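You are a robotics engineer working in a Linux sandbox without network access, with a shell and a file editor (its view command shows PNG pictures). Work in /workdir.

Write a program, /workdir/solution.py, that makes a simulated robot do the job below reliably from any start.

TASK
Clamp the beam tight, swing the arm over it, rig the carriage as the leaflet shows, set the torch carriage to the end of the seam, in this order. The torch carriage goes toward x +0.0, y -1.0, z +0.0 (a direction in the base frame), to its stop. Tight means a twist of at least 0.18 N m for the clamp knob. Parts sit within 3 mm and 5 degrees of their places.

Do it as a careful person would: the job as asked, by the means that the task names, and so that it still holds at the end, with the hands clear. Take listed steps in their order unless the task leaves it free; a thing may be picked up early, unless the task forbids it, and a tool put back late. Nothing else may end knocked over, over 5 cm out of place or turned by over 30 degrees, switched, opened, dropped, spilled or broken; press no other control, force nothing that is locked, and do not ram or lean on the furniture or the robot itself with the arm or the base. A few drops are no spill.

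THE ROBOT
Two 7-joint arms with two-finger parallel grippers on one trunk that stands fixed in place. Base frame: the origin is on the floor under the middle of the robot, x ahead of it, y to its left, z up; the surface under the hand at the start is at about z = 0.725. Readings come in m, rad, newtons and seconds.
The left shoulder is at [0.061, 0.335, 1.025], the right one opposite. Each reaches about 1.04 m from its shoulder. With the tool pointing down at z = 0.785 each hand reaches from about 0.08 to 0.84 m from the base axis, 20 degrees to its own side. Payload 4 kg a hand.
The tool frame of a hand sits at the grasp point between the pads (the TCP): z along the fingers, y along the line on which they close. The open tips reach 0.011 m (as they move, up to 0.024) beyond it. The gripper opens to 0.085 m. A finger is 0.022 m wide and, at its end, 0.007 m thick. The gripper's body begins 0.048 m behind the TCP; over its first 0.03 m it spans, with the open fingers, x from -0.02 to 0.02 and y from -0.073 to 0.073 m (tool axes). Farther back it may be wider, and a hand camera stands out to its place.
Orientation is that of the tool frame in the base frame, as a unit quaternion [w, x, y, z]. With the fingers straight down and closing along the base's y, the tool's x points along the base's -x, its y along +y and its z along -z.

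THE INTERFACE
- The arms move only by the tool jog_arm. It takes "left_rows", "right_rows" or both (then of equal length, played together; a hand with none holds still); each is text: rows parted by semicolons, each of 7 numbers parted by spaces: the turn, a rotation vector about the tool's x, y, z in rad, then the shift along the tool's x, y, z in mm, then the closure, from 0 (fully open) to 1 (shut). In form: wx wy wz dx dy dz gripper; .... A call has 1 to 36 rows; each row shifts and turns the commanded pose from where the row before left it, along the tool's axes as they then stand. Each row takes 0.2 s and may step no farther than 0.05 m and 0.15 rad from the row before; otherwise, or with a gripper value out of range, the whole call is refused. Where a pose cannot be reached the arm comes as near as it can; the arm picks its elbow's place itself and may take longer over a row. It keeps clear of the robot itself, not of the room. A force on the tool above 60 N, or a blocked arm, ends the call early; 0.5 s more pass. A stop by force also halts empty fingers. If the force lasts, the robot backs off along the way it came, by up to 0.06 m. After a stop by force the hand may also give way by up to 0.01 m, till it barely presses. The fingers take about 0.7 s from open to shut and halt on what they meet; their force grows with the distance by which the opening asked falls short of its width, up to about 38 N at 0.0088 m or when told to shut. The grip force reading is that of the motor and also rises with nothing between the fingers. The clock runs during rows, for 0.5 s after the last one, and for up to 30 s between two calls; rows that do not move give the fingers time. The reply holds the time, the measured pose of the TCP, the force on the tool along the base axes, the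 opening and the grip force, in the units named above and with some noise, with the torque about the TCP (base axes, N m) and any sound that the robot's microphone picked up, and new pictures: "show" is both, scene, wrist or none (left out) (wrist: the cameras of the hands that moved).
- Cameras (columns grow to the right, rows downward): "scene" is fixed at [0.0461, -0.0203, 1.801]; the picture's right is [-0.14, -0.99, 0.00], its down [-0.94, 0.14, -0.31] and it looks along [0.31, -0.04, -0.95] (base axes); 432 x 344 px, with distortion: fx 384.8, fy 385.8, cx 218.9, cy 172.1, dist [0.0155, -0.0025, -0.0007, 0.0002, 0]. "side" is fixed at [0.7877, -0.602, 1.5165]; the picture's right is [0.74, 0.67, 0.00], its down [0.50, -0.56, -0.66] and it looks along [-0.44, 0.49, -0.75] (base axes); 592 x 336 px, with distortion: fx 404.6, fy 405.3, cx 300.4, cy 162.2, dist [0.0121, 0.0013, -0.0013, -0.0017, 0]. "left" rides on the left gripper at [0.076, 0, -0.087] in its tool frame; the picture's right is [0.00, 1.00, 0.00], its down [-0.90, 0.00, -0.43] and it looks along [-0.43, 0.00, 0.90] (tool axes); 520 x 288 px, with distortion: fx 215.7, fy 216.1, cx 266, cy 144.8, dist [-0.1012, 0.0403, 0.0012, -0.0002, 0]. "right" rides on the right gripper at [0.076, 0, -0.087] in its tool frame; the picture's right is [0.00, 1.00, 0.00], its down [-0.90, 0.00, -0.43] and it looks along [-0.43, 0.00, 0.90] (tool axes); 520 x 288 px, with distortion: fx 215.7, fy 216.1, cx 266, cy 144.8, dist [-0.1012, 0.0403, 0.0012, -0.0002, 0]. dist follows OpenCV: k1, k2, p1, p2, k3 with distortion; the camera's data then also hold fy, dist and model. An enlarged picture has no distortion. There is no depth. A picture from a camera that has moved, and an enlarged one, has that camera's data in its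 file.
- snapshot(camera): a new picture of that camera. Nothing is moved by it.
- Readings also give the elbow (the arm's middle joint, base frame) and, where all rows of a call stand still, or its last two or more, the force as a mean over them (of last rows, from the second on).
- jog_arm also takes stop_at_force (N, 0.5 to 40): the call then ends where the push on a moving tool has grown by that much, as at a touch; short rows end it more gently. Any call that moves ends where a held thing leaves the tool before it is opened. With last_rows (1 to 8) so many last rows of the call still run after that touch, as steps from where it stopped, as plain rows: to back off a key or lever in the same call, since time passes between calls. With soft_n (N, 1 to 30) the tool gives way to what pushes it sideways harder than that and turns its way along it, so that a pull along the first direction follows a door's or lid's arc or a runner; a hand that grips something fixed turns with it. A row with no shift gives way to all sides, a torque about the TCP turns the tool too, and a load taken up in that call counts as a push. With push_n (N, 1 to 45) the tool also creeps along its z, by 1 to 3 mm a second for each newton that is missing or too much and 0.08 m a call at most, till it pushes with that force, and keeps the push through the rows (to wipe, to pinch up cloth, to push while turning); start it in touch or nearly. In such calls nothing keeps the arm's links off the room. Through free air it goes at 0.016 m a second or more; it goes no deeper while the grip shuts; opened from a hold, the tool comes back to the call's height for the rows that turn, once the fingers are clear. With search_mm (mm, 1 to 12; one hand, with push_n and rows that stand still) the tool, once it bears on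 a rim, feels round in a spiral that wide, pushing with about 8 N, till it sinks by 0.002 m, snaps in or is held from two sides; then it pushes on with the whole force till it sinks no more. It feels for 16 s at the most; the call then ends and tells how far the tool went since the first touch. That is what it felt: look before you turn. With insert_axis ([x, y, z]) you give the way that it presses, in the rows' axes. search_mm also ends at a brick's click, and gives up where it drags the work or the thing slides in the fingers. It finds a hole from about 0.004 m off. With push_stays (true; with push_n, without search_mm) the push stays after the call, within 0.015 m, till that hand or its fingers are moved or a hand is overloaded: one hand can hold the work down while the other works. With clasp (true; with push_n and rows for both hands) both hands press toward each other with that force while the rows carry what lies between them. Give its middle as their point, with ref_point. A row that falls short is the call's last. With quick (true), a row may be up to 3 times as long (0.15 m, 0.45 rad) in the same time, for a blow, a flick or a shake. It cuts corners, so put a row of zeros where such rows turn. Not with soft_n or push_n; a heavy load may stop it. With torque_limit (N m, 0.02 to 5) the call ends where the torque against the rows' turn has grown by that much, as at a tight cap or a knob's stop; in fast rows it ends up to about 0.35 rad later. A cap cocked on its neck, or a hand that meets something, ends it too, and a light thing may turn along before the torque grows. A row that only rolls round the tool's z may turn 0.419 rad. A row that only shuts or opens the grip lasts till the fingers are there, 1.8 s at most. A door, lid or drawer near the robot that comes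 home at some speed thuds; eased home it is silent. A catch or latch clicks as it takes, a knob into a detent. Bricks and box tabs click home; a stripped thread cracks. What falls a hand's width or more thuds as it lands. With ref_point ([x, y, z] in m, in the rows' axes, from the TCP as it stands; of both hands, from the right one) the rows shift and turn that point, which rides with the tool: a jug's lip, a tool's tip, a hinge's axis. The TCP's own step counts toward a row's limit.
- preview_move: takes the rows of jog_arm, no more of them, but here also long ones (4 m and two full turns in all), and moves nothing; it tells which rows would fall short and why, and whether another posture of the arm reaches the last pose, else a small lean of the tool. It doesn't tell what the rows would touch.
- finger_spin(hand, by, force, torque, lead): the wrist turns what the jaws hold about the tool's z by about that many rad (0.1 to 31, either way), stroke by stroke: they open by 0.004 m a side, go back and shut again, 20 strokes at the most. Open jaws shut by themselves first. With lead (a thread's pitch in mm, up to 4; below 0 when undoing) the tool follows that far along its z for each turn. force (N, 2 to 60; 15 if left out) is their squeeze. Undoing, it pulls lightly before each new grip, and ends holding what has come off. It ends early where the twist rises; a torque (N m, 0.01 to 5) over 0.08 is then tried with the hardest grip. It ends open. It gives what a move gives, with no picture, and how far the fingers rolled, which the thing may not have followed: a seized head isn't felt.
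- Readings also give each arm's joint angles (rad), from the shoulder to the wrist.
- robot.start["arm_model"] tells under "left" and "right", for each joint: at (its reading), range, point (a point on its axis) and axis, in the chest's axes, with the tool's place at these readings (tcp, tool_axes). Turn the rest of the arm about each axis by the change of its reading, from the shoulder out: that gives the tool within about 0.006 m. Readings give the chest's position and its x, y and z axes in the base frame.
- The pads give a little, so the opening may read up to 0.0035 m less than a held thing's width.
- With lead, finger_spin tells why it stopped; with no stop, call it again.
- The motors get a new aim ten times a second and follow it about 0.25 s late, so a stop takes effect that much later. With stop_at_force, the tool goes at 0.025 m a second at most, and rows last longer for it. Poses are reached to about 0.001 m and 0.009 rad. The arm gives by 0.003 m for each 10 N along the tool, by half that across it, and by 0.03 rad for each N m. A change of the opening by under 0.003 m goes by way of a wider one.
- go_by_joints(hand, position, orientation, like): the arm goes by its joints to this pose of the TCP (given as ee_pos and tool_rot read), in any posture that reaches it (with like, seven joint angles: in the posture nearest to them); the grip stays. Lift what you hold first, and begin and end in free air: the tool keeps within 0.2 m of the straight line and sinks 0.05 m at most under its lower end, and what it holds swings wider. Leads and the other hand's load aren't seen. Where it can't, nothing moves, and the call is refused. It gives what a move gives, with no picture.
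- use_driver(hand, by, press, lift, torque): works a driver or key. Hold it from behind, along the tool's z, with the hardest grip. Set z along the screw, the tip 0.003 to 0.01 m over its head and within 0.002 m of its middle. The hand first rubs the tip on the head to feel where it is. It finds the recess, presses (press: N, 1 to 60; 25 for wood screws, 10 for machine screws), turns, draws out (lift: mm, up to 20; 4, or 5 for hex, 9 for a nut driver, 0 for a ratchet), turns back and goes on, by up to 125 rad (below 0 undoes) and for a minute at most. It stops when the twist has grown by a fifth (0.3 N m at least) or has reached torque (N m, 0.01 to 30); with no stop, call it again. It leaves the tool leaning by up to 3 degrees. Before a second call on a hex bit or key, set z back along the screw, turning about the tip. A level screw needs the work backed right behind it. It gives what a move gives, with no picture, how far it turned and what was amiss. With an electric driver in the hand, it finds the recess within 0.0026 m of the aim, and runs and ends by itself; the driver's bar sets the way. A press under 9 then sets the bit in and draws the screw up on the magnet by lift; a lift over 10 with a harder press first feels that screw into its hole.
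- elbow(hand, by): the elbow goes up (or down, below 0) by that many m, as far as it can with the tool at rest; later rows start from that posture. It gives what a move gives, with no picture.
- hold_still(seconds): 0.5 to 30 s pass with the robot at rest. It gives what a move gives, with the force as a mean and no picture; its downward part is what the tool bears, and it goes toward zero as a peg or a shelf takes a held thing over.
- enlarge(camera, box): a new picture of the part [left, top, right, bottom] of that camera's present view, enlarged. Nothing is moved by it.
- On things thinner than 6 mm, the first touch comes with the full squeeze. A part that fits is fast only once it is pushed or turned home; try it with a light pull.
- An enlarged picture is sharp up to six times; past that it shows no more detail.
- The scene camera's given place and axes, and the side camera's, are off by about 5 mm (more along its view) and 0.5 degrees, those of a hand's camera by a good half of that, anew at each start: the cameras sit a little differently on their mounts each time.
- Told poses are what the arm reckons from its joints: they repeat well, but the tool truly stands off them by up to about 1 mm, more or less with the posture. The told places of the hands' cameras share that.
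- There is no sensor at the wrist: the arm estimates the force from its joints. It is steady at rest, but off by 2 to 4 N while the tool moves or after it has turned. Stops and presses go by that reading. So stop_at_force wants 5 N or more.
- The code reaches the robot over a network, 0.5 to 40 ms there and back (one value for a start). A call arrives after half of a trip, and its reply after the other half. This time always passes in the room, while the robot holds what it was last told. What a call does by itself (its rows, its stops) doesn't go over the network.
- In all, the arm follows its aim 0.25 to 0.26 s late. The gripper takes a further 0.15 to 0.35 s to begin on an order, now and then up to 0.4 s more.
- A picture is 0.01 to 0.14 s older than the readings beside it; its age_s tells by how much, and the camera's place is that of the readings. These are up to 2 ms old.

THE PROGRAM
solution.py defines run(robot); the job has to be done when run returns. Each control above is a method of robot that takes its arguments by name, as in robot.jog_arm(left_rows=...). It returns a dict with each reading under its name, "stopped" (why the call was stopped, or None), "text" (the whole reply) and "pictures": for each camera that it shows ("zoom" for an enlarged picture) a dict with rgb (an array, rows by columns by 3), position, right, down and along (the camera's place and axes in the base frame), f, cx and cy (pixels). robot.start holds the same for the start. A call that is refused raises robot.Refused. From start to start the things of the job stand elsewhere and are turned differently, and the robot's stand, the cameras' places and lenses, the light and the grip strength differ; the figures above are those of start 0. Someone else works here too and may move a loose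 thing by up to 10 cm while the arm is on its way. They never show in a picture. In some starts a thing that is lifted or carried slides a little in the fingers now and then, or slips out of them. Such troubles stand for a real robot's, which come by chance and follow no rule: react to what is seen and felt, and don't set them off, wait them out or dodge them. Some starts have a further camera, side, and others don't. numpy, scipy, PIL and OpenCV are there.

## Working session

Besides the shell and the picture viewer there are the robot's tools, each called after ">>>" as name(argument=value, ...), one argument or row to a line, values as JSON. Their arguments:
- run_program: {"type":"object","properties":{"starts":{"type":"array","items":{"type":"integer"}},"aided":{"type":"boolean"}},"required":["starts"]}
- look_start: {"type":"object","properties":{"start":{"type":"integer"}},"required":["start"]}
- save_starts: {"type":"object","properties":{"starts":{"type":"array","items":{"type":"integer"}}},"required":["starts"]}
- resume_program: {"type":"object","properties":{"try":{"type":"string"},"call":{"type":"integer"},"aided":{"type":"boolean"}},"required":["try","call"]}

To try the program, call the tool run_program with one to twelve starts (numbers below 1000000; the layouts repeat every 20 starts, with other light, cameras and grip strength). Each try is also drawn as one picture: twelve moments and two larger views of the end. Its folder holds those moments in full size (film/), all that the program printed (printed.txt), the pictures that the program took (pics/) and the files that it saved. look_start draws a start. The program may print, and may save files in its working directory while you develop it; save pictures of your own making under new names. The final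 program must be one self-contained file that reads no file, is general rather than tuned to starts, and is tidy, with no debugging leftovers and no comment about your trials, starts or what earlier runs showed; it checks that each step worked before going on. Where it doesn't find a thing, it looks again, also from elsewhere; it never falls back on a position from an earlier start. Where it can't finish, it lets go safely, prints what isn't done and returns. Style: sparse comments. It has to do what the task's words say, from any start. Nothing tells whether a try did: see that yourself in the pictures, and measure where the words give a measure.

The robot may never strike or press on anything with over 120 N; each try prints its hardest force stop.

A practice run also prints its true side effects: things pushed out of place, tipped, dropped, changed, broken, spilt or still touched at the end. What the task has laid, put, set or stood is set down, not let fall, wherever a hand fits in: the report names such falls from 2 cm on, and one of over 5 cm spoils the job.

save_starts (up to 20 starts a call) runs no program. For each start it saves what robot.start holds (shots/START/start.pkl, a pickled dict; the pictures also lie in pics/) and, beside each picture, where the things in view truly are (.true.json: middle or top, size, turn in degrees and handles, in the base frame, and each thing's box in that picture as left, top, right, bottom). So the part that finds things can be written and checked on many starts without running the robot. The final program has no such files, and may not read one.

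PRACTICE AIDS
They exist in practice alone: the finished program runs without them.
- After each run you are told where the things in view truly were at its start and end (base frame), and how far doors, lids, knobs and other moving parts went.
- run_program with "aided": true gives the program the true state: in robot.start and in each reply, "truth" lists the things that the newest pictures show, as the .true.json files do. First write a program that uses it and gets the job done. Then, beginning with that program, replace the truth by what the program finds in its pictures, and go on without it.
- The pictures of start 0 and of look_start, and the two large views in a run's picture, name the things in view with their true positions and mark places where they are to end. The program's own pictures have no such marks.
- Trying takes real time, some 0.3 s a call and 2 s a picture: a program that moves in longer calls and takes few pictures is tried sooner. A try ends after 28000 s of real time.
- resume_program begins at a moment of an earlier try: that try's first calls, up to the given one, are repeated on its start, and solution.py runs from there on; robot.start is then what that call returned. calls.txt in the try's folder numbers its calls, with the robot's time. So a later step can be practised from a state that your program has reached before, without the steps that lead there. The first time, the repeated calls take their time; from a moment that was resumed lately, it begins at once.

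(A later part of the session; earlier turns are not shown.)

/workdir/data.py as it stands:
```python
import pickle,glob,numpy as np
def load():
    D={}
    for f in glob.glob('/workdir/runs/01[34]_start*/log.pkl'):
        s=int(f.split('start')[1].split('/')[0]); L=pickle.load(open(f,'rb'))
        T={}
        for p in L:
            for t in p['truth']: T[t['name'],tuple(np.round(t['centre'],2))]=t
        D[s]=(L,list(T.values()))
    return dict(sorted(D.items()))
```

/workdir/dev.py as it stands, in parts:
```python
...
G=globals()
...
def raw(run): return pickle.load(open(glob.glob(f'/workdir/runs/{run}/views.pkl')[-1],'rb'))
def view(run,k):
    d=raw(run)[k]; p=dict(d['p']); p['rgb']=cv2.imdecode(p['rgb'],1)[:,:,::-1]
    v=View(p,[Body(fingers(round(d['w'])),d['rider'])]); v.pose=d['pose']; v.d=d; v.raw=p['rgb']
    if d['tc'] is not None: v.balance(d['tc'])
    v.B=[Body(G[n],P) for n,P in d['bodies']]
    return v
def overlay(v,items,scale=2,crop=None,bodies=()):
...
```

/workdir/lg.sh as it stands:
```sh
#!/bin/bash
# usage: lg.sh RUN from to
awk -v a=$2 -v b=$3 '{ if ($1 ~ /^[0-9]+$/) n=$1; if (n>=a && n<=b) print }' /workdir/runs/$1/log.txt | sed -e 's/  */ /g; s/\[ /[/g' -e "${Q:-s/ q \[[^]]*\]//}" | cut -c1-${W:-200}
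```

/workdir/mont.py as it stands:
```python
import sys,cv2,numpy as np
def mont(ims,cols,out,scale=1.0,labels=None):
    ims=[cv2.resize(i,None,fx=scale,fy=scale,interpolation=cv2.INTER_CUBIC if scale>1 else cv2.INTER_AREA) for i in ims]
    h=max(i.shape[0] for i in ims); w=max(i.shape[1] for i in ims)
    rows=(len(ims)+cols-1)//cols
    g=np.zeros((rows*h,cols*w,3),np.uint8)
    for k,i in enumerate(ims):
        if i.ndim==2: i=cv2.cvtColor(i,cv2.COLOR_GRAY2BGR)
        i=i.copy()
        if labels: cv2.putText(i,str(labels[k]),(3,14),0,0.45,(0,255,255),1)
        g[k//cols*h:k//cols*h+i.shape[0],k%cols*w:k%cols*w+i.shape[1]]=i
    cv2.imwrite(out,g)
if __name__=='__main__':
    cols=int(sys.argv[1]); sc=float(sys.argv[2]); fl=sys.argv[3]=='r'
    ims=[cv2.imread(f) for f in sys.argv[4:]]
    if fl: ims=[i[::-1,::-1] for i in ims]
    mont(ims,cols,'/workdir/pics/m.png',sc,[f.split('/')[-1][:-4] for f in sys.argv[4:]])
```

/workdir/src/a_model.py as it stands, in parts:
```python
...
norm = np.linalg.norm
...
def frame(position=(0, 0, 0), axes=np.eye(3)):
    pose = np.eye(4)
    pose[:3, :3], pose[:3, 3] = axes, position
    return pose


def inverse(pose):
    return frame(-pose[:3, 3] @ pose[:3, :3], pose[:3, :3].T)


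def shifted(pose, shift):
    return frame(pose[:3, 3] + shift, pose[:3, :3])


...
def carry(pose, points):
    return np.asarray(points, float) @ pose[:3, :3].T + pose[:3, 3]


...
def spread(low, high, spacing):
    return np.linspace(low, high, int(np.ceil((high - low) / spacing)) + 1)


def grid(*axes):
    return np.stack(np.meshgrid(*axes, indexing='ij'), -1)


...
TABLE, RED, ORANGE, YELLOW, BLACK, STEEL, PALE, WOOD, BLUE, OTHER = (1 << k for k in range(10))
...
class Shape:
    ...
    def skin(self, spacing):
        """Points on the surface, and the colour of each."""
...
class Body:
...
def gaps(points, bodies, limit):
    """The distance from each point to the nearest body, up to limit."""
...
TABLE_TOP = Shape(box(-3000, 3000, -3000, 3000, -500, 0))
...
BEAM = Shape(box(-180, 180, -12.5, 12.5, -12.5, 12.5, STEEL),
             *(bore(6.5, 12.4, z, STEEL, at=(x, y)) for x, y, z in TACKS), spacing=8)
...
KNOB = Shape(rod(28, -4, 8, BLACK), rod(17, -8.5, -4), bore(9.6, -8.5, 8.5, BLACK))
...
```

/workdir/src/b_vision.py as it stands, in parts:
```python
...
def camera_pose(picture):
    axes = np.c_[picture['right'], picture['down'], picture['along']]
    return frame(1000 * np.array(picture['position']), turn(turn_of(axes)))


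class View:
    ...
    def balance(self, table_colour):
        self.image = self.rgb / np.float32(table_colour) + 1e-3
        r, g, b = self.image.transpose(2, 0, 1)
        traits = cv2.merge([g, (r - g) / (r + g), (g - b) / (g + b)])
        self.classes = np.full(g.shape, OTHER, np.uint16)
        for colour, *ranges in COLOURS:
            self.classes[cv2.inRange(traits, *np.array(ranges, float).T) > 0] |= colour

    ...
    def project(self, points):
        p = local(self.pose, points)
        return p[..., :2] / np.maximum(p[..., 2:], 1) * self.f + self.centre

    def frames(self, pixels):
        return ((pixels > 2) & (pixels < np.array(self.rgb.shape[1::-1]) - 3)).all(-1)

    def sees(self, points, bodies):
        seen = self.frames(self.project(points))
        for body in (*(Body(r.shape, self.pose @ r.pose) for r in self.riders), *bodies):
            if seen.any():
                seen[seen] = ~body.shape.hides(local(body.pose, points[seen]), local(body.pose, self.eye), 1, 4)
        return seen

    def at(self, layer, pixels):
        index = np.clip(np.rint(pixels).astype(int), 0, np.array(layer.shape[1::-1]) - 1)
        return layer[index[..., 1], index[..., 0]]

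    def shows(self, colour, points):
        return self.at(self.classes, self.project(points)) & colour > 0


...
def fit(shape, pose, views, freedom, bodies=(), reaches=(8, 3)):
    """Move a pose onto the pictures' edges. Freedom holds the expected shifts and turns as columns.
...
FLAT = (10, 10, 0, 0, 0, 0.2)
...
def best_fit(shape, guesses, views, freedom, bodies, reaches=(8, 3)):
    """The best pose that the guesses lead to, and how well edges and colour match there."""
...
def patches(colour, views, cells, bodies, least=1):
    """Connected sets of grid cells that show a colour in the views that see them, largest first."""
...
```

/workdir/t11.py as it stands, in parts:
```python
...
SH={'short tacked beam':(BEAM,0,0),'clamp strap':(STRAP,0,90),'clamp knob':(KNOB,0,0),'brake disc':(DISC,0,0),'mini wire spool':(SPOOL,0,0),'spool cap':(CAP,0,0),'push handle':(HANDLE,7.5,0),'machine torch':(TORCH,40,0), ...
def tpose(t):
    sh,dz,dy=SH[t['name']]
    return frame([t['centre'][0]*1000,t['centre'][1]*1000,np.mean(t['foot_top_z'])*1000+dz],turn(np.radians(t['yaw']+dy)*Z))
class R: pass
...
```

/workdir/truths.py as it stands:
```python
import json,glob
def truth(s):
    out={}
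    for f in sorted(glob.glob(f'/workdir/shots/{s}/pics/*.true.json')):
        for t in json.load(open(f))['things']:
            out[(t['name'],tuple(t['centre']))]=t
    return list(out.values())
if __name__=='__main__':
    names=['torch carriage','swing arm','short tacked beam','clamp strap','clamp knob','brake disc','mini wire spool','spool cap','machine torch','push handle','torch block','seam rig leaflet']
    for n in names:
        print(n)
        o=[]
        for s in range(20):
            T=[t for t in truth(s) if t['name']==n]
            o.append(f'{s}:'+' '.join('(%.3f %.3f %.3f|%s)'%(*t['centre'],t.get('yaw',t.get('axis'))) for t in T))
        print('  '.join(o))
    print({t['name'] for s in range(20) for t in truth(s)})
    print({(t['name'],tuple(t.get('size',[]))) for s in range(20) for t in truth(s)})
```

```bash
cd /workdir && grep -h "NOTE explore.*knob" runs/018_start12*/log.txt | cut -c1-70; grep -h "NOTE.*beam" runs/018_start12*/log.txt | cut -d' ' -f2,4 | tr '\n' ';' | sed 's/\/fit_part//g'; python3 - <<'E'
from dev import *
r='018_start124'; V=[view(r,k) for k in (24,25,26,27)]
P=[b.pose for b in V[0].B if b.shape is BEAM][0]
ims=[cv2.resize(overlay(v,[(BEAM,P)],1),(520,400)) for v in V]
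for v in V:
    pts=carry(P,0.85*BEAM.skin(4)[0]); pts=pts[v.sees(pts,[])]
    r_,g,b=v.at(v.image,v.project(pts)).T
    print(v.d['tc'],[np.percentile(t,[10,50,90]).round(3) for t in (g,(r_-g)/(r_+g),(g-b)/(g+b))],fit(BEAM,P,[v],FLAT)[1])
r='018_start120'
for k in range(10):
    v=view(r,k); Q=frame((-45,-745,8.5))
    v.pose=raw(r)[[i for i in range(30,100) if raw(r)[i]['side']==v.d['side']][0]]['base']@v.told
    if v.sees(Q[None,:3,3],[])[0]: ims.append(cv2.resize(overlay(v,[(KNOB,Q)],1),(520,400)))
mont(ims,3,'pics/m.png')
E
```

```text
NOTE explore clamp knob q0.81 True [-121.1  286.3    8.5] z[ 0.0  0.0 
NOTE explore clamp knob q0.51 True [ -45.2 -744.7    8.5] z[ 0.0  0.0 
NOTE explore clamp knob q0.90 True [-135.7  392.8    8.5] z[ 0.0  0.0 
NOTE explore clamp knob q0.83 True [ -36.1 -315.0    8.5] z[ 0.0  0.0 
NOTE explore clamp knob q0.86 True [-102.7 -264.2    8.5] z[ 0.0  0.0 
NOTE explore clamp knob q0.78 True [-75.0 380.4   8.5] z[ 0.0  0.0 57.
NOTE explore clamp knob q0.88 True [-85.3 464.8   8.5] z[ 0.0  0.0 57.
NOTE explore clamp knob q0.49 True [ -70.9 -289.3    8.5] z[ 0.0  0.0 
NOTE explore clamp knob q0.84 True [161.1 355.2   8.5] z[ 0.0  0.0 57.
NOTE explore clamp knob q0.06 False [241.1 738.2   8.5] z[ 0.0  0.0 57
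NOTE explore clamp knob q0.67 True [-94.5 354.9   8.5] z[ 0.0  0.0 57.
NOTE explore clamp knob q0.64 True [ -86.4 -365.8    8.5] z[ 0.0  0.0 
explore q0.57;examine/approach q0.54;examine q0.60;explore q0.63;examine/approach q0.68;examine q0.71;explore q0.69;examine/approach q0.69;examine q0.75;explore q0.65;refresh/approach q0.00;examine/approach q0.13;hunt q0.66;refresh/approach q0.00;examine/approach q0.13;hunt q0.66;refresh/approach q0.00;examine/approach q0.15;hunt q0.66;refresh/approach q0.00;examine/approach q0.15;hunt q0.66;refresh/approach q0.00;examine/approach q0.13;hunt q0.66;refresh/approach q0.00;examine/approach q0.15;hunt q0.66;refresh/approach q0.00;examine/approach q0.15;explore q0.58;examine/approach q0.58;examine q0.64;explore q0.59;examine/approach q0.61;examine q0.68;[119.46 115.39 106.59] [array([0.79, 0.88, 0.99]), array([0.03, 0.04, 0.05]), array([0.  , 0.01, 0.01])] 0.32552823888544796
[119.46 115.39 106.59] [array([0.72, 0.8 , 0.94]), array([0.03, 0.04, 0.05]), array([0.  , 0.01, 0.01])] 0.3087595360298018
[119.46 115.39 106.59] [array([0.77, 0.83, 0.93]), array([0.04, 0.04, 0.05]), array([0.01, 0.01, 0.02])] 0.427371110309416
[119.46 115.39 106.59] [array([0.61, 0.77, 0.96]), array([0.04, 0.04, 0.05]), array([0.  , 0.01, 0.02])] 0.3090021852553911
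```

View /workdir/pics/m.png

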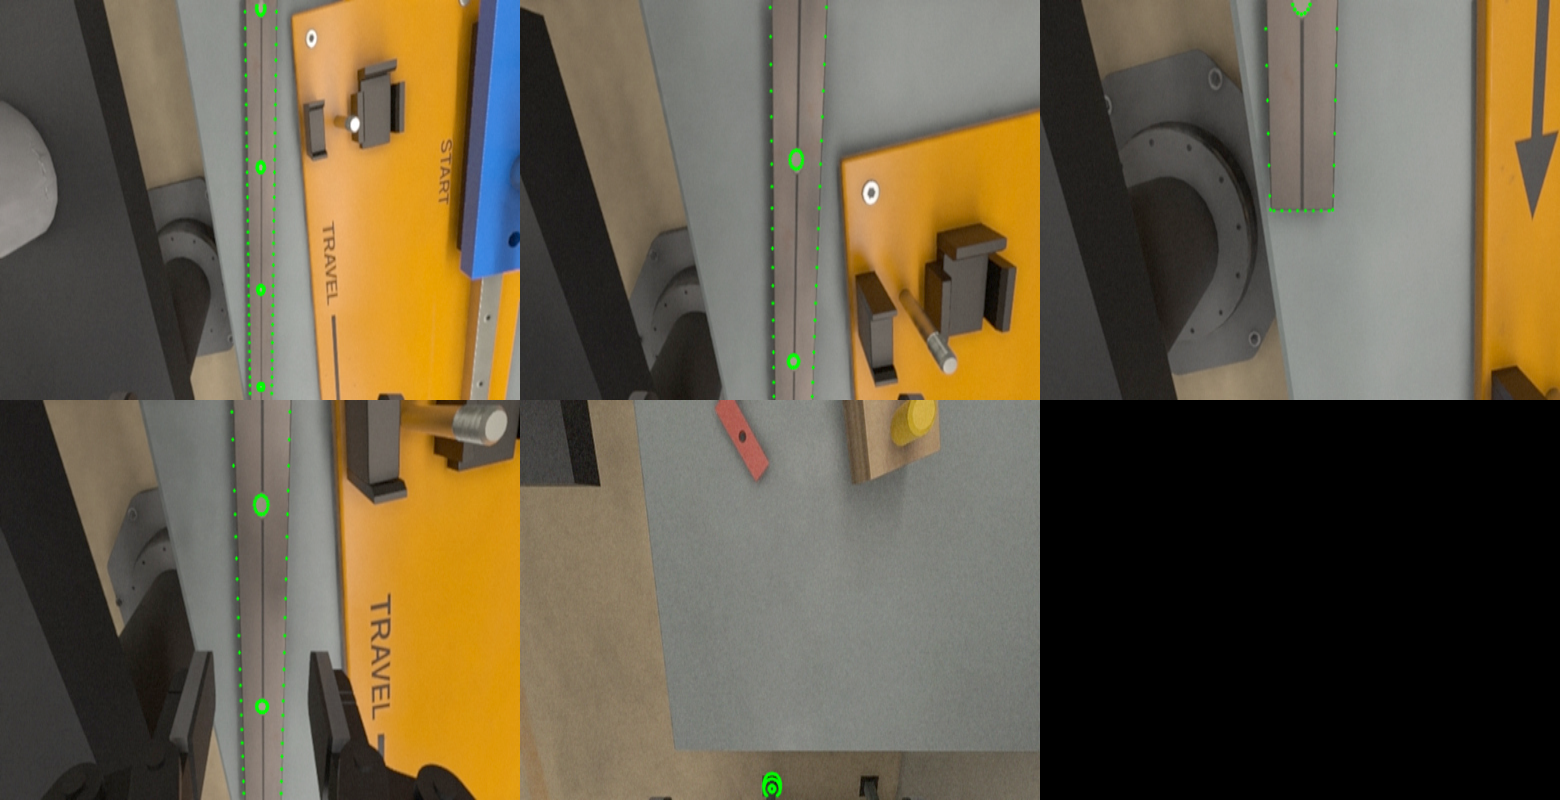

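```bash
cd /workdir && cat >> dev.py <<'E'
def survey_views(r):
    V=[view(r,k) for k in range(10)]
    for v in V:
        d=[d for d in raw(r) if d['side']==v.d['side']][-1]
        mount=inverse(d['base']@camera_pose(d['p']))@d['pose']
        v.pose=d['base']@v.told@mount; v.balance(d['tc'])
    return V
def first_state(r):
    d=[d for d in raw(r) if 'explore' not in d['who']][0]
    return [Body(G[n],P) for n,P in d['bodies']]
E
python3 - <<'E'
from dev import *
ims=[]
for r,c in (('018_start120',(150,-29)),('018_start125',(123,39))):
    V=survey_views(r); B=[b for b in first_state(r) if b.shape is not KNOB]; Q=frame((*c,8.5))
    cells = grid(spread(-450,450,3),spread(-750,750,3),[16.5])
    P=patches(BLACK,V,cells,B); print(len(P),len(P[-1]),[(len(p),p.mean(0)) for p in P if norm(p[:,:2]-c,axis=1).min()<15], best_fit(KNOB,[Q],V,FLAT,B)[1])
    for v in V:
        if v.frames(v.project(Q[:3,3])):
            print('  ',v.sees(Q[None,:3,3]+8*Z,B),[G_ for b in B for G_,s in G.items() if s is b.shape and not v.sees(Q[None,:3,3]+8*Z,[b])[0]][:3]); ims.append(overlay(v,[(KNOB,Q)],3,260))
mont(ims,6,'pics/m.png')
E
```

```text
12 8 [(51, array([147.71, -27.94,  16.5 ]))] 0.47047316700329805
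   [ True] []
   [ True] []
16 8 [(61, array([118.67,  40.33,  16.5 ]))] 0.4792349470408441
   [ True] []
   [ True] []
   [ True] []
```

View /workdir/pics/m.png

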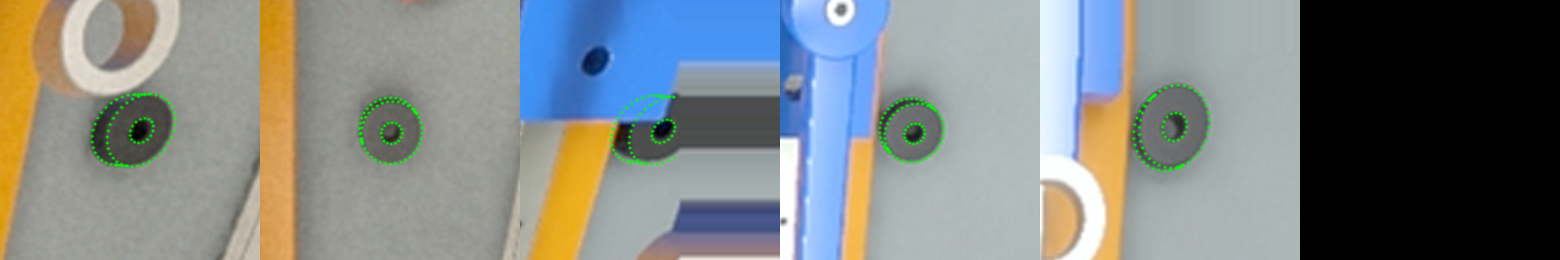

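```bash
cd /workdir && cat > t14.py <<'E'
from dev import *
from t11 import SH,tpose
import collections
def true_bodies(v,O):
    return [Body(SH[t['name']][0],shifted(tpose(t),-O)) for t in v.d['truth'] if t['name'] in SH and t.get('tilt',0)<3]
if __name__=='__main__':
  S=collections.defaultdict(list)
  for r in sys.argv[1:]:
    r=r.split('/')[-1]; R=raw(r); O=np.round(-R[-1]['base'][:3,3]/50)*50; O[2]=725
    for v in survey_views(r)+[view(r,k) for k in range(24,min(len(R),95))]:
        TB=true_bodies(v,O); fixed=v.B[:4]
        if v.d['held'] is not None: continue
        for b in TB:
            p,c=b.shape.skin(4); p=carry(b.pose,0.85*p[c==b.shape.colour]); p=p[v.sees(p,fixed+[o for o in TB if o is not b])]
            if len(p)<0.3*(c==b.shape.colour).sum() and len(p)<200: continue
            r_,g,b_=v.at(v.image,v.project(p)).T
            S[b.shape].append([v.shows(b.shape.colour,p).mean()]+[np.median(t) for t in (g,(r_-g)/(r_+g),(g-b_)/(g+b_))])
        p=grid(spread(-200,250,15),spread(-500,500,15),[0]).reshape(-1,3); p=p[v.frames(v.project(p))]; A=first_state(r)[1:]+TB
        p=p[gaps(p,A,20)>15]; p=p[v.sees(p,A)]
        if len(p)>10:
            r_,g,b_=v.at(v.image,v.project(p[np.random.randint(len(p),size=5)])).T
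            S[TABLE_TOP]+=np.c_[0*g,g,(r_-g)/(r_+g),(g-b_)/(g+b_)].tolist()
  np.set_printoptions(precision=3)
  for sh,a in S.items():
    a=np.array(a); print([k for k,s in G.items() if s is sh][0],len(a),'share',np.percentile(a[:,0],[2,10,50]).round(2),*[np.percentile(a[:,k],[2,10,50,90,98]).round(3 if k>1 else 2) for k in (1,2,3)])
E
python3 t14.py runs/018* runs/015_start107 | sed 's/  */ /g'
```

```text
BEAM 277 share [0.12 0.35 0.73] [0.36 0.52 0.7 1. 1.11] [0.042 0.049 0.067 0.081 0.232] [0.008 0.013 0.031 0.043 0.264]
STRAP 233 share [0.76 0.92 0.99] [0.43 0.51 0.59 0.73 0.81] [0.331 0.35 0.409 0.435 0.454] [0.029 0.038 0.057 0.072 0.084]
KNOB 200 share [0.31 0.56 0.93] [0.27 0.3 0.39 0.55 0.67] [0. 0.005 0.018 0.041 0.069] [-0.018 -0.013 0.005 0.018 0.026]
TABLE_TOP 2270 share [0. 0. 0.] [0.78 0.87 1.01 1.15 1.23] [-0.033 -0.023 -0.01 0.001 0.005] [-0.021 -0.017 -0.004 0.003 0.007]
TORCH 57 share [0.64 0.71 0.84] [0.17 0.2 0.3 0.42 0.46] [0.031 0.049 0.075 0.096 0.106] [0. 0.031 0.063 0.1 0.113]
BLOCK 81 share [0.43 0.69 0.97] [0.45 0.54 0.87 1.05 1.13] [0.1 0.105 0.12 0.147 0.163] [0.115 0.123 0.141 0.18 0.202]
HANDLE 42 share [0.45 0.64 0.96] [0.65 0.77 1.12 1.35 1.37] [0.112 0.118 0.131 0.156 0.168] [0.416 0.459 0.549 0.625 0.704]
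DISC 82 share [0.7 0.82 0.94] [1.11 1.2 1.5 1.68 1.76] [0.02 0.021 0.034 0.037 0.038] [0.02 0.024 0.027 0.031 0.032]
SPOOL 75 share [0.48 0.69 0.91] [0.25 0.3 0.43 0.58 0.68] [0.007 0.009 0.021 0.031 0.035] [-0.01 -0.003 0.004 0.018 0.024]
CAP 82 share [0.98 1. 1. ] [0.46 0.52 0.61 0.73 0.8 ] [0.323 0.373 0.4 0.431 0.439] [0.035 0.044 0.055 0.067 0.071]
```

```bash
cd /workdir && W=135 ./lg.sh 018_start121 123 131 | grep -v view; W=135 ./lg.sh 018_start121 286 293; grep -A40 -m1 "did not close" runs/018_start121/log.txt | grep "NOTE hunt" | cut -c1-130; echo; grep -A34 -m1 "PLAN push handle" runs/018_start122/log.txt | tail -16 | sed -e 's/  */ /g; s/\[ /[/g; s/ q \[[^]]*\]//' | cut -c1-200; W=150 ./lg.sh 018_start122 769 778
```

```text
 123 154.0 l reach_in/take/fit_part [-166.3 4.0 27.0] y90 l0 e[-0.3 0.0 -0.1] r[0 0 1] F [0.0 -1.5 0.0] w39.1 
 124 155.1 l grip/take/fit_part [-166.4 4.0 27.0] y90 l0 e[-0.3 0.0 -0.1] r[0 0 1] F [-0.7 -1.2 -0.1] w24.7 
 125 156.2 l take/fit_part [-165.9 3.9 38.5] y90 l0 e[0.3 -0.1 0.4] r[0 0 0] F [0.6 -0.3 -6.9] w24.7 
 127 159.1 l travel/go/insert [-49.0 0.1 114.4] y90 l0 e[0.0 0.1 -0.6] r[0 3 3] F [0.0 -0.6 -6.4] w24.7 
 128 160.7 l travel/go/insert [-48.6 -0.3 84.6] y90 l0 e[0.4 -0.3 0.6] r[0 0 2] F [0.1 -0.5 -6.3] w24.7 
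 130 162.1 l lower/insert/fit_part [-49.0 -0.7 75.8] y90 l0 e[0.2 -0.3 0.0] r[6 -1 -6] F [1.0 -0.5 -5.5] w24.7 
 131 163.2 l settle/lower/insert [-49.2 -0.6 70.0] y90 l1 e[-0.0 -0.2 -0.3] r[-1 3 0] F [1.3 -1.1 -5.4] w24.7 
 286 532.7 r travel/go/approach [-35.7 -314.6 85.9] y-167 l0 e[0.4 0.4 -0.0] r[2 2 0] F [-0.3 -0.8 0.7] w42.2 
 287 view 54 approach/fit_part/tighten
NOTE examine/approach/fit_part clamp knob q0.87 True [-35.9 -315.3 8.5] z[0.0 -0.0 57.3] x-167.3 d[0.2 -0.3 0.0]
 288 534.5 r reach_in/take/fit_part [-35.6 -315.5 61.3] y-167 l0 e[0.3 -0.2 0.4] r[2 2 1] F [1.1 -0.3 1.8] w42.2 
 289 535.6 r reach_in/take/fit_part [-36.2 -315.4 49.7] y-167 l0 e[-0.3 -0.1 -0.2] r[2 2 1] F [1.3 -0.9 1.7] w42.2 
 290 537.3 r reach_in/take/fit_part [-36.0 -315.2 25.3] y-167 l0 e[-0.1 0.1 -0.6] r[2 2 1] F [-1.8 -0.4 -1.5] w42.2 
 291 539.1 r grip/take/fit_part [-35.9 -315.1 25.6] y-167 l0 e[0.1 0.1 -0.1] r[2 -5 0] F [-2.2 -0.7 -1.5] w0.0 
## 291 TROUBLE the fingers did not close on the clamp knob
 293 543.5 r travel/go/go_to_see [-54.3 -344.7 241.8] y60 l9 e[-1.0 0.7 0.8] r[-2 -1 -6] F [0.6 -0.4 -1.7] w85.1 
NOTE hunt/fit_part/tighten clamp knob q0.85 True [ -34.9 -263.4    8.5] z[ 0.0  0.0 57.3] x0.2 d[ 1.0 51.9  0.0]

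 456 909.0 r travel/go/insert [61.0 62.7 124.2] y-90 l15 e[0.0 -0.4 0.9] r[5 -1 -1] F [1.6 -0.6 -0.4] w24.0 
 457 view 83 check_hold/lower/insert
HOLD push handle view 83 sup 0.67 d [0.0 -0.1 0.4] deg [-0.1 -0.1 -0.0] foot [-0.0 -0.0 0.3]
 458 910.4 r lower/insert/fit_part [60.7 62.6 114.3] y-90 l15 e[-0.3 -0.4 0.0] r[-2 0 3] F [1.1 1.0 0.5] w24.0 
 459 911.5 r settle/lower/insert [61.0 63.2 109.0] y-90 l15 e[0.0 0.1 0.2] r[0 0 3] F [1.0 0.3 -1.3] w24.0 
 460 913.8 r feel/sink/lower [61.1 63.0 95.9] y-90 l15 e[0.1 -0.1 11.7] r[0 0 2] F [0.9 1.6 1.0] w24.0 {'stopped': "stopped in row 9 (right hand): TOUCH"}
 461 915.1 r feel/sink/lower [61.1 63.0 95.8] y-90 l15 e[0.1 -0.1 11.5] r[0 0 1] F [-0.4 0.7 0.6] w24.0 {'stopped': "stopped in row 4 (right hand): TOUCH"}
 462 918.6 r feel/insert/fit_part [61.0 62.9 90.9] y-90 l15 e[-0.1 -0.2 20.1] r[-1 1 1] F [-0.1 -2.8 -0.1] w24.0 {'stopped': "stopped in row 15 (right hand): TOUCH", 'heard': 'snap'}
 463 919.8 r grip/release/fit_part [61.0 62.9 90.8] y-90 l15 e[-0.0 -0.1 -0.1] r[-1 1 1] F [0.2 -1.3 -0.7] w38.4 
 464 921.7 r release/fit_part [60.7 47.9 148.4] y-90 l15 e[-0.4 0.5 -0.4] r[-1 1 0] F [0.9 -2.4 -1.6] w38.4 
 465 view 84 fit_part
 467 923.0 r travel/go/go_to_see [60.6 -10.2 161.5] y-90 l15 e[-0.7 1.0 -0.4] r[4 1 2] F [-0.3 -1.8 -1.4] w38.4 
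 468 924.3 r travel/go/go_to_see [61.5 -11.3 161.8] y-90 l15 e[0.2 -0.2 -0.1] r[0 0 0] F [1.0 -1.1 -1.1] w38.4 
 469 view 85 close_views/fit_part
NOTE examine/fit_part push handle q0.71 True [61.1 67.1 76.7] z[0.0 0.0 57.3] x-89.8 d[0.1 0.3 -0.9]
DONE fit_part push handle
 770 1373.0 l travel/go/hold [62.2 67.3 190.2] y90 l0 e[1.2 0.3 0.3] r[0 0 0] F [1.1 0.8 -2.2] w38.0 
 771 1374.8 l travel/go/hold [60.3 67.2 150.2] y90 l0 e[-0.7 0.2 0.0] r[-1 1 -3] F [1.0 0.8 -0.8] w38.0 
 772 1376.3 l reach_in/hold/run_carriage [61.3 66.8 124.6] y90 l0 e[0.3 -0.2 -0.6] r[-1 1 -3] F [0.5 0.3 -2.7] w38.0 
 773 1377.4 l reach_in/hold/run_carriage [61.2 66.6 114.2] y90 l0 e[0.2 -0.4 0.0] r[-1 1 -3] F [1.0 -0.2 -2.0] w38.0 
 774 1379.3 l reach_in/hold/run_carriage [61.2 66.7 90.1] y90 l0 e[0.2 -0.3 -0.1] r[-1 1 0] F [0.0 0.1 0.5] w38.0 
 775 1380.6 l grip/run_carriage [61.2 66.7 90.2] y90 l0 e[0.1 -0.2 0.0] r[-1 1 -3] F [-0.3 -0.1 0.6] w24.0 
 776 1385.4 l run_carriage [62.4 -21.2 90.7] y82 l6 e[1.3 122.0 0.5] r[98 54 -134] F [-2.9 2.0 1.8] w23.6 {'stopped': 'stopped in row 22 (left hand): 
## 776 TROUBLE stopped in row 22 (left hand): the arm was blocked (hand on something outside); the commanded pose is now the 
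 777 1386.5 l grip/release/let_go [64.5 -21.4 90.5] y82 l6 e[2.1 -0.2 -0.2] r[3 -3 0] F [1.4 2.9 -0.3] w37.2 
 778 1388.5 l release/let_go [65.8 -28.4 149.6] y82 l7 e[-0.2 -1.0 -0.7] r[3 -1 1] F [0.6 0.2 -1.9] w37.2 
```

View /workdir/runs/018_start122/film.png

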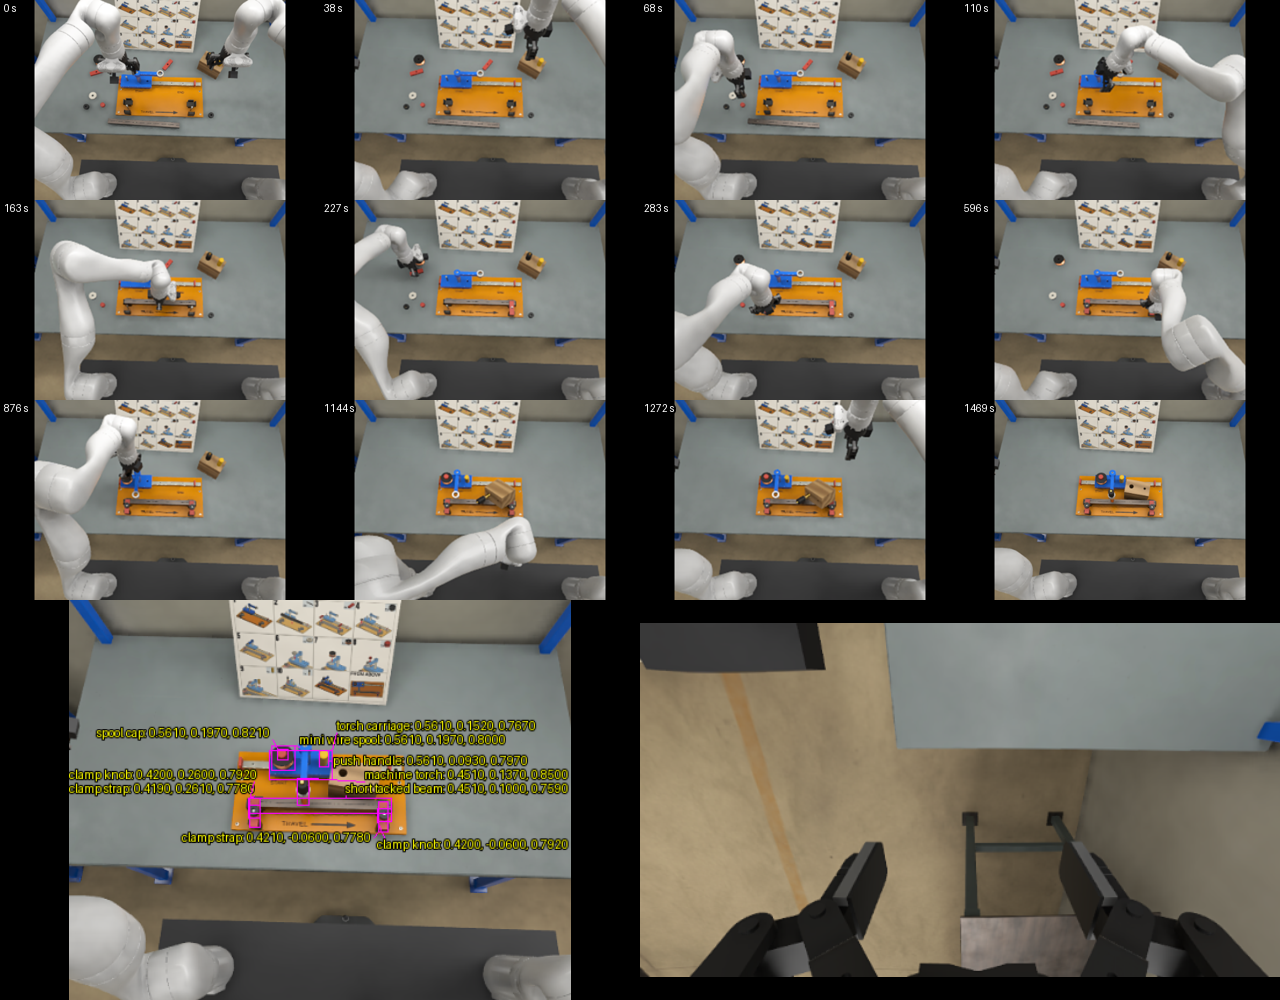

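```bash
cd /workdir && cat > gl.sh <<'E'
#!/bin/bash
# gl.sh RUN pattern before after
grep -B$3 -A$4 -m${M:-1} -- "$2" /workdir/runs/$1/log.txt | sed -e 's/  */ /g; s/\[ /[/g; s/ q \[[^]]*\]//; s/\/fit_part//g; s/.stopped.: .stopped in row [0-9]* ([a-z]* hand)://; s/-0\.0/0/g; s/\b0\.0\b/0/g' | cut -c1-${W:-190}
E
chmod +x gl.sh; W=260 ./gl.sh 018_start121 "## search beam" 6 2; W=260 ./gl.sh 018_start120 "## search push" 6 3 ; ./gl.sh 018_start125 "## search brake" 6 1;  ./gl.sh 018_start126 "## search spool" 6 3; ./gl.sh 018_start126 "## search push" 6 3; grep -h "NOTE examine/fit_part" runs/018_start12[0156]/log.txt | sed 's/  */ /g' | awk -F'[][]' '{print $1 $2}' | cut -d' ' -f3- | grep -v torch | tr '\n' ';'
```

```text
HOLD beam view 28 sup 0.69 d [-0.6 -0.1 0.7] deg [0 -0.7 -0.1] foot [-0.6 -0.3 3.1]
 130 162.1 l lower/insert [-49.0 -0.7 75.8] y90 l0 e[0.2 -0.3 0] r[6 -1 -6] F [1.0 -0.5 -5.5] w24.7 
 131 163.2 l settle/lower/insert [-49.2 -0.6 70.0] y90 l1 e[0 -0.2 -0.3] r[-1 3 0] F [1.3 -1.1 -5.4] w24.7 
 132 165.4 l feel/sink/lower [-48.6 -0.3 55.6] y90 l1 e[0.6 0.2 11.7] r[-5 1 3] F [0.2 0.8 -4.1] w24.7 { TOUCH"}
 133 166.6 l feel/sink/lower [-48.7 -0.4 55.7] y90 l1 e[0.3 0 12.0] r[-3 1 -1] F [-1.2 -1.3 -4.6] w24.7 { TOUCH"}
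 134 169.9 l lower/insert [-49.7 1.0 49.4] y90 l1 F [-0.6 -0.8 -4.9] w24.7 { it sank and bears again, or is held from two sides; the commanded pose is now the measured one', 'the left tool went since the first touch': [0007, 0.0009, 0059]}
## search beam
 135 171.0 l feel/sink/lower [-49.7 1.1 49.6] y90 l1 e[0 0.1 5.8] r[-1 1 0] F [0.1 1.0 -6.0] w24.7 { TOUCH"}
 136 172.6 l grip/release [-49.7 1.1 49.6] y90 l1 e[0 0.1 0.1] r[0 0 0] F [0.9 0.3 -2.7] w38.8 
 610 1139.5 r lower/insert [61.5 66.7 114.0] y-90 l0 e[0.5 0.2 -0.1] r[-6 1 -4] F [-0.5 0.8 1.3] w23.5 
 611 1140.7 r settle/lower/insert [61.5 66.5 108.6] y-90 l0 e[0.5 0 0] r[2 -1 5] F [0.2 0.3 1.4] w23.5 
 612 1141.6 r settle/lower/insert [61.3 66.4 108.5] y-90 l0 e[0.3 -0.1 -0.1] r[2 -1 5] F [-0.2 0.3 1.1] w23.5 
 613 1143.1 r feel/sink/lower [60.8 66.9 105.1] y-90 l0 e[-0.3 0.4 20.9] r[1 -1 4] F [0.3 -0.6 -1.5] w23.5 { TOUCH"}
 614 1144.4 r feel/sink/lower [60.8 66.8 105.1] y-90 l0 e[-0.2 0.2 21.0] r[1 -1 2] F [-0.4 0.2 0.9] w23.5 { TOUCH"}
 615 1152.2 r lower/insert [62.3 64.3 93.8] y-90 l1 F [0.3 1.7 3.1] w23.5 { it sank and bears again, or is held from two sides; the commanded pose is now the measured one', 'the right tool went since the first touch': [0.0013, 0025, 0113]}
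## search push handle
 616 1153.4 r feel/sink/lower [62.5 64.2 93.1] y-90 l1 e[0.2 -0.1 9.0] r[0 0 0] F [0.5 0.1 -1.5] w23.5 { TOUCH"}
 617 1156.5 r feel/insert [62.3 65.8 90.4] y-90 l1 e[-0.1 1.5 22.3] r[-3 -3 1] F [0.1 0.4 -0.1] w23.5 { TOUCH", 'heard': 'snap'}
 618 1157.8 r grip/release [62.7 64.3 90.3] y-90 l1 e[0.4 -0.5 -0.1] r[-2 -2 1] F [0.3 0.2 -2.1] w37.2 
HOLD brake disc view 79 sup 0.57 d [-0.3 0.3 0] deg [0.1 -0.2 0] foot [-0.3 0.3 0]
 427 890.5 l lower/insert [61.1 170.1 132.7] y-120 l0 e[0.1 0.1 0.1] r[-2 2 4] F [0.5 1.1 0.5] w40.1 
 428 891.6 l settle/lower/insert [61.1 169.9 127.0] y-120 l0 e[0.1 -0.1 -0.1] r[-4 1 4] F [0.2 1.1 1.5] w40.1 
 429 893.1 l feel/sink/lower [61.2 169.8 124.0] y-120 l0 e[0.1 -0.2 51.3] r[-1 2 3] F [-0.7 0.4 -0.3] w40.1 { TOUCH"}
 430 894.5 l feel/sink/lower [61.0 169.9 123.8] y-120 l0 e[-0.1 0 51.2] r[-1 1 2] F [-0.8 0.3 -0.3] w40.1 { TOUCH"}
 431 912.2 l lower/insert [61.2 170.7 77.7] y-120 l0 F [-0.5 -1.1 -2.0] w39.6 { it sank and bears again, or is held from two sides; the commanded pose is now the measured one', 'the left too
## search brake disc
 432 913.6 l feel/sink/lower [61.2 170.7 77.7] y-120 l0 e[0 0 5.1] r[0 0 -2] F [-0.3 0 0.5] w39.6 { TOUCH"}
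HOLD spool cap view 77 sup 0.79 d [-0.2 -0.3 0.1] deg [-0.1 -0.4 0] foot [-0.3 -0.3 0.1]
 434 885.0 l lower/insert [60.8 170.0 133.1] y120 l0 e[-0.3 0.1 -0.6] r[3 -2 0] F [2.6 1.2 -0.7] w23.6 
 435 886.1 l settle/lower/insert [61.1 170.1 128.5] y120 l0 e[0 0.2 0.3] r[3 -2 0] F [2.3 0 -0.6] w23.6 
 436 887.5 l feel/sink/lower [61.6 170.1 125.5] y120 l0 e[0.5 0.1 16.0] r[2 -1 0] F [-0.8 0 1.2] w23.6 { TOUCH"}
 437 888.8 l feel/sink/lower [61.7 170.0 125.5] y120 l0 e[0.4 0 15.8] r[1 -1 0] F [-0.8 1.2 0.8] w23.6 { TOUCH"}
 438 893.5 l lower/insert [60.4 167.9 115.8] y120 l1 F [0.1 1.5 0.2] w23.6 { it sank and bears again, or is held from two sides; the commanded pose is now the measured one', 'the left tool w
## search spool cap
 439 894.7 l feel/sink/lower [60.4 167.9 115.8] y120 l1 e[0 0 6.1] r[0 0 0] F [0 -0.1 0] w23.6 { TOUCH"}
 440 896.9 l feel/insert [60.4 167.5 115.6] y120 l1 e[0 -0.4 24.8] r[0 0 0] F [-0.4 0.2 0.9] w23.6 { TOUCH"}
 441 898.1 l grip/release [60.3 167.5 115.6] y120 l1 e[-0.1 -0.3 0] r[-2 1 0] F [-1.0 0 0.4] w37.6 
HOLD push handle view 83 sup 0.56 d [0 0.3 -1.0] deg [0.2 0.1 0] foot [0.1 0.2 -1.0]
 472 938.4 r lower/insert [60.8 66.7 114.3] y-91 l0 e[-0.2 -0.4 0.2] r[1 3 -1] F [-1.7 -0.3 -0.5] w23.6 
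 473 939.6 r settle/lower/insert [60.9 66.9 108.7] y-91 l0 e[-0.1 -0.2 0.1] r[1 3 -1] F [-0.6 0.5 -0.3] w23.6 
 474 941.2 r feel/sink/lower [61.0 67.2 104.6] y-91 l0 e[0.1 0.2 20.5] r[1 2 -1] F [0.6 0.9 -2.2] w23.6 { TOUCH"}
 475 942.5 r feel/sink/lower [61.1 67.2 104.6] y-91 l0 e[0.1 0.1 20.4] r[0 1 0] F [-1.2 0.5 1.4] w23.6 { TOUCH"}
 476 947.3 r lower/insert [60.8 64.9 93.6] y-91 l1 F [-0.8 -0.3 2.3] w23.6 { it sank and bears again, or is held from two sides; the commanded pose is now the measured one', 'the right tool 
## search push handle
 477 948.6 r feel/sink/lower [60.8 64.9 93.6] y-91 l1 e[0 0 9.5] r[0 0 0] F [-0.6 -0.2 0.7] w23.6 { TOUCH"}
 478 951.9 r feel/insert [60.8 67.2 89.8] y-90 l1 e[0 2.3 21.2] r[3 -3 1] F [-0.2 1.8 -1.9] w23.6 { TOUCH", 'heard': 'snap'}
 479 953.0 r grip/release [60.9 65.1 89.5] y-90 l1 e[0.1 -0.6 -0.3] r[2 -2 1] F [1.1 0.2 -2.0] w37.6 
beam q0.60 True -48.5 -0.2 33.8;clamp strap q0.88 True  -80.4 -160.3 52.6;clamp strap q0.84 True -80.6 160.4 53.1;clamp knob q0.78 True -80.0 160.3 74.4;clamp knob q0.77 True  -79.6 -160.2 75.3;brake disc q0.78 True  60.9 170.4 57.3;wire spool q0.82 True  61.0 169.4 73.8;spool cap q0.79 True  61.0 167.9 96.2;push handle q0.68 True 62.1 66.4 77.1;beam q0.71 True -49.3 1.1 34.0;clamp strap q0.88 True  -79.9 -160.9 52.4;clamp strap q0.88 True -81.1 159.8 51.6;clamp knob q0.78 True -80.6 160.1 75.1;clamp knob q0.79 True  -80.1 -160.6 73.9;brake disc q0.81 True  60.3 169.9 57.2;wire spool q0.83 True  60.8 168.4 73.9;spool cap q0.89 True  61.4 169.8 97.3;push handle q0.66 True 61.4 67.0 77.3;beam q0.64 True -48.5 -0.0 33.8;clamp strap q0.87 True  -80.4 -160.2 52.9;clamp strap q0.88 True -80.3 159.8 52.3;clamp knob q0.82 True -80.3 160.1 75.3;clamp knob q0.73 True  -80.2 -160.7 74.6;brake disc q0.79 True  61.2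 170.2 57.6;wire spool q0.85 True  61.2 170.0 74.3;spool cap q0.80 True  60.5 168.9 96.9;push handle q0.69 True 61.3 66.5 76.9;beam q0.68 True -49.0 -0.6 34.5;clamp strap q0.85 True  -79.5 -160.1 52.6;clamp strap q0.88 True -79.7 159.7 52.2;clamp knob q0.63 True -80.2 160.2 74.8;clamp knob q0.72 True  -80.1 -160.2 75.2;brake disc q0.56 True  61.0 169.9 57.0;wire spool q0.58 True  60.8 168.3 73.8;spool cap q0.83 True  60.6 167.9 96.6;push handle q0.62 True 61.3 65.0 77.6;
```

```bash
cd /workdir && grep -E "PLAN torch|PREVIEW|NOTE.*torch|##" runs/018_start121/log.txt | sed -e 's/  */ /g; s/\[ /[/g; s/can_follow\/travel\/go//; s/(1 is at the shoulder)//' | cut -c1-150 | sed -n '7,24p'; echo; for s in 120 122; do grep -E "PLAN torch|NOTE.*torch|##|HOLD torch" runs/018_start$s/log.txt | sed -e 's/  */ /g; s/\[ /[/g;s/\/fit_part//' | cut -c1-150 | tail -7; done
```

```text
## 529 TROUBLE the torch is not where it was
NOTE hunt/fit_part torch q0.48 True [160.2 -293.2 110.9] z[-0.0 -0.0 -57.3] x-90.0 d[-0.0 0.1 -2.1]
PLAN torch right cost 11.6 seat False grasp [-0.0 0.0 19.0] pick [167.7 -306.3 122.5] y120 l52 put [-177.9 3.4 28.6] y-180 l38 3.7s
NOTE examine/approach/fit_part torch q0.59 True [159.5 -292.7 110.8] z[0.0 -0.0 -57.3] x-60.0 d[-0.7 0.5 -0.1]
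PREVIEW  2: the arm would meet the robot's body; short by 0.034 m and 0.0 rad; no clear posture re
PREVIEW  2: the arm would meet the robot's body; short by 0.004 m and 0.14 rad; no clear posture r
PREVIEW  2: the arm would meet the robot's body; short by 0.004 m and 0.14 rad; no clear posture r
## 580 TROUBLE it found no way there; nothing moved
PREVIEW  2: the arm would meet the robot's body; short by 0.034 m and 0.087 rad; no clear posture 
PREVIEW  2: the arm would meet the robot's body; short by 0.004 m and 0.14 rad; no clear posture r
PREVIEW  2: the arm would meet the robot's body; short by 0.003 m and 0.14 rad; no clear posture r
## 585 TROUBLE it found no way there; nothing moved
PREVIEW  2: the arm would meet the robot's body; short by 0.034 m and 0.087 rad; another posture o
PREVIEW  2: the arm would meet the robot's body; short by 0.004 m and 0.14 rad; another posture of
PREVIEW  2: the arm would meet the robot's body; short by 0.004 m and 0.14 rad; another posture of
## 590 TROUBLE it found no way there; nothing moved
## 590 TROUBLE the right hand does not get to where it can see
PREVIEW  1: the arm would meet the robot's body; short by 0.014 m and 0.0 rad; another posture of 

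PLAN torch left cost 13.8 seat True grasp [-6.0 0.0 16.0] pick [-156.0 7.4 31.2] y60 l33 put [-57.2 95.8 170.0] y60 l52 1.8s
NOTE examine/approach torch q0.59 True [-158.9 4.4 13.4] z[28.4 49.8 0.0] x-29.7 d[-1.0 0.4 -1.2]
PLAN torch left cost 17.8 seat True grasp [-6.0 0.0 20.5] pick [-159.6 13.7 32.6] y55 l40 put [-59.0 92.7 172.7] y60 l52 1.6s
NOTE examine/approach torch q0.53 True [-158.7 4.3 13.4] z[29.1 49.3 0.0] x-30.5 d[0.2 -0.1 0.0]
HOLD torch view 173 sup 0.76 d [-0.6 0.1 0.8] deg [0.2 -5.0 -0.2] foot [-6.6 -0.4 8.0]
## search torch
NOTE examine torch q0.62 True [-47.6 111.3 164.7] z[0.0 0.0 57.3] x60.7 d[-0.4 -0.6 0.5]
## 786 TROUBLE stopped in row 12 (left hand): the arm was blocked (hand on something outside); the commanded pose is now the 
## 796 TROUBLE something is in the way of the fingers
## 804 TROUBLE something is in the way of the fingers
## 812 TROUBLE something is in the way of the fingers
## 820 TROUBLE something is in the way of the fingers
## 828 TROUBLE something is in the way of the fingers
## 828 TROUBLE something is in the way of the fingers
```

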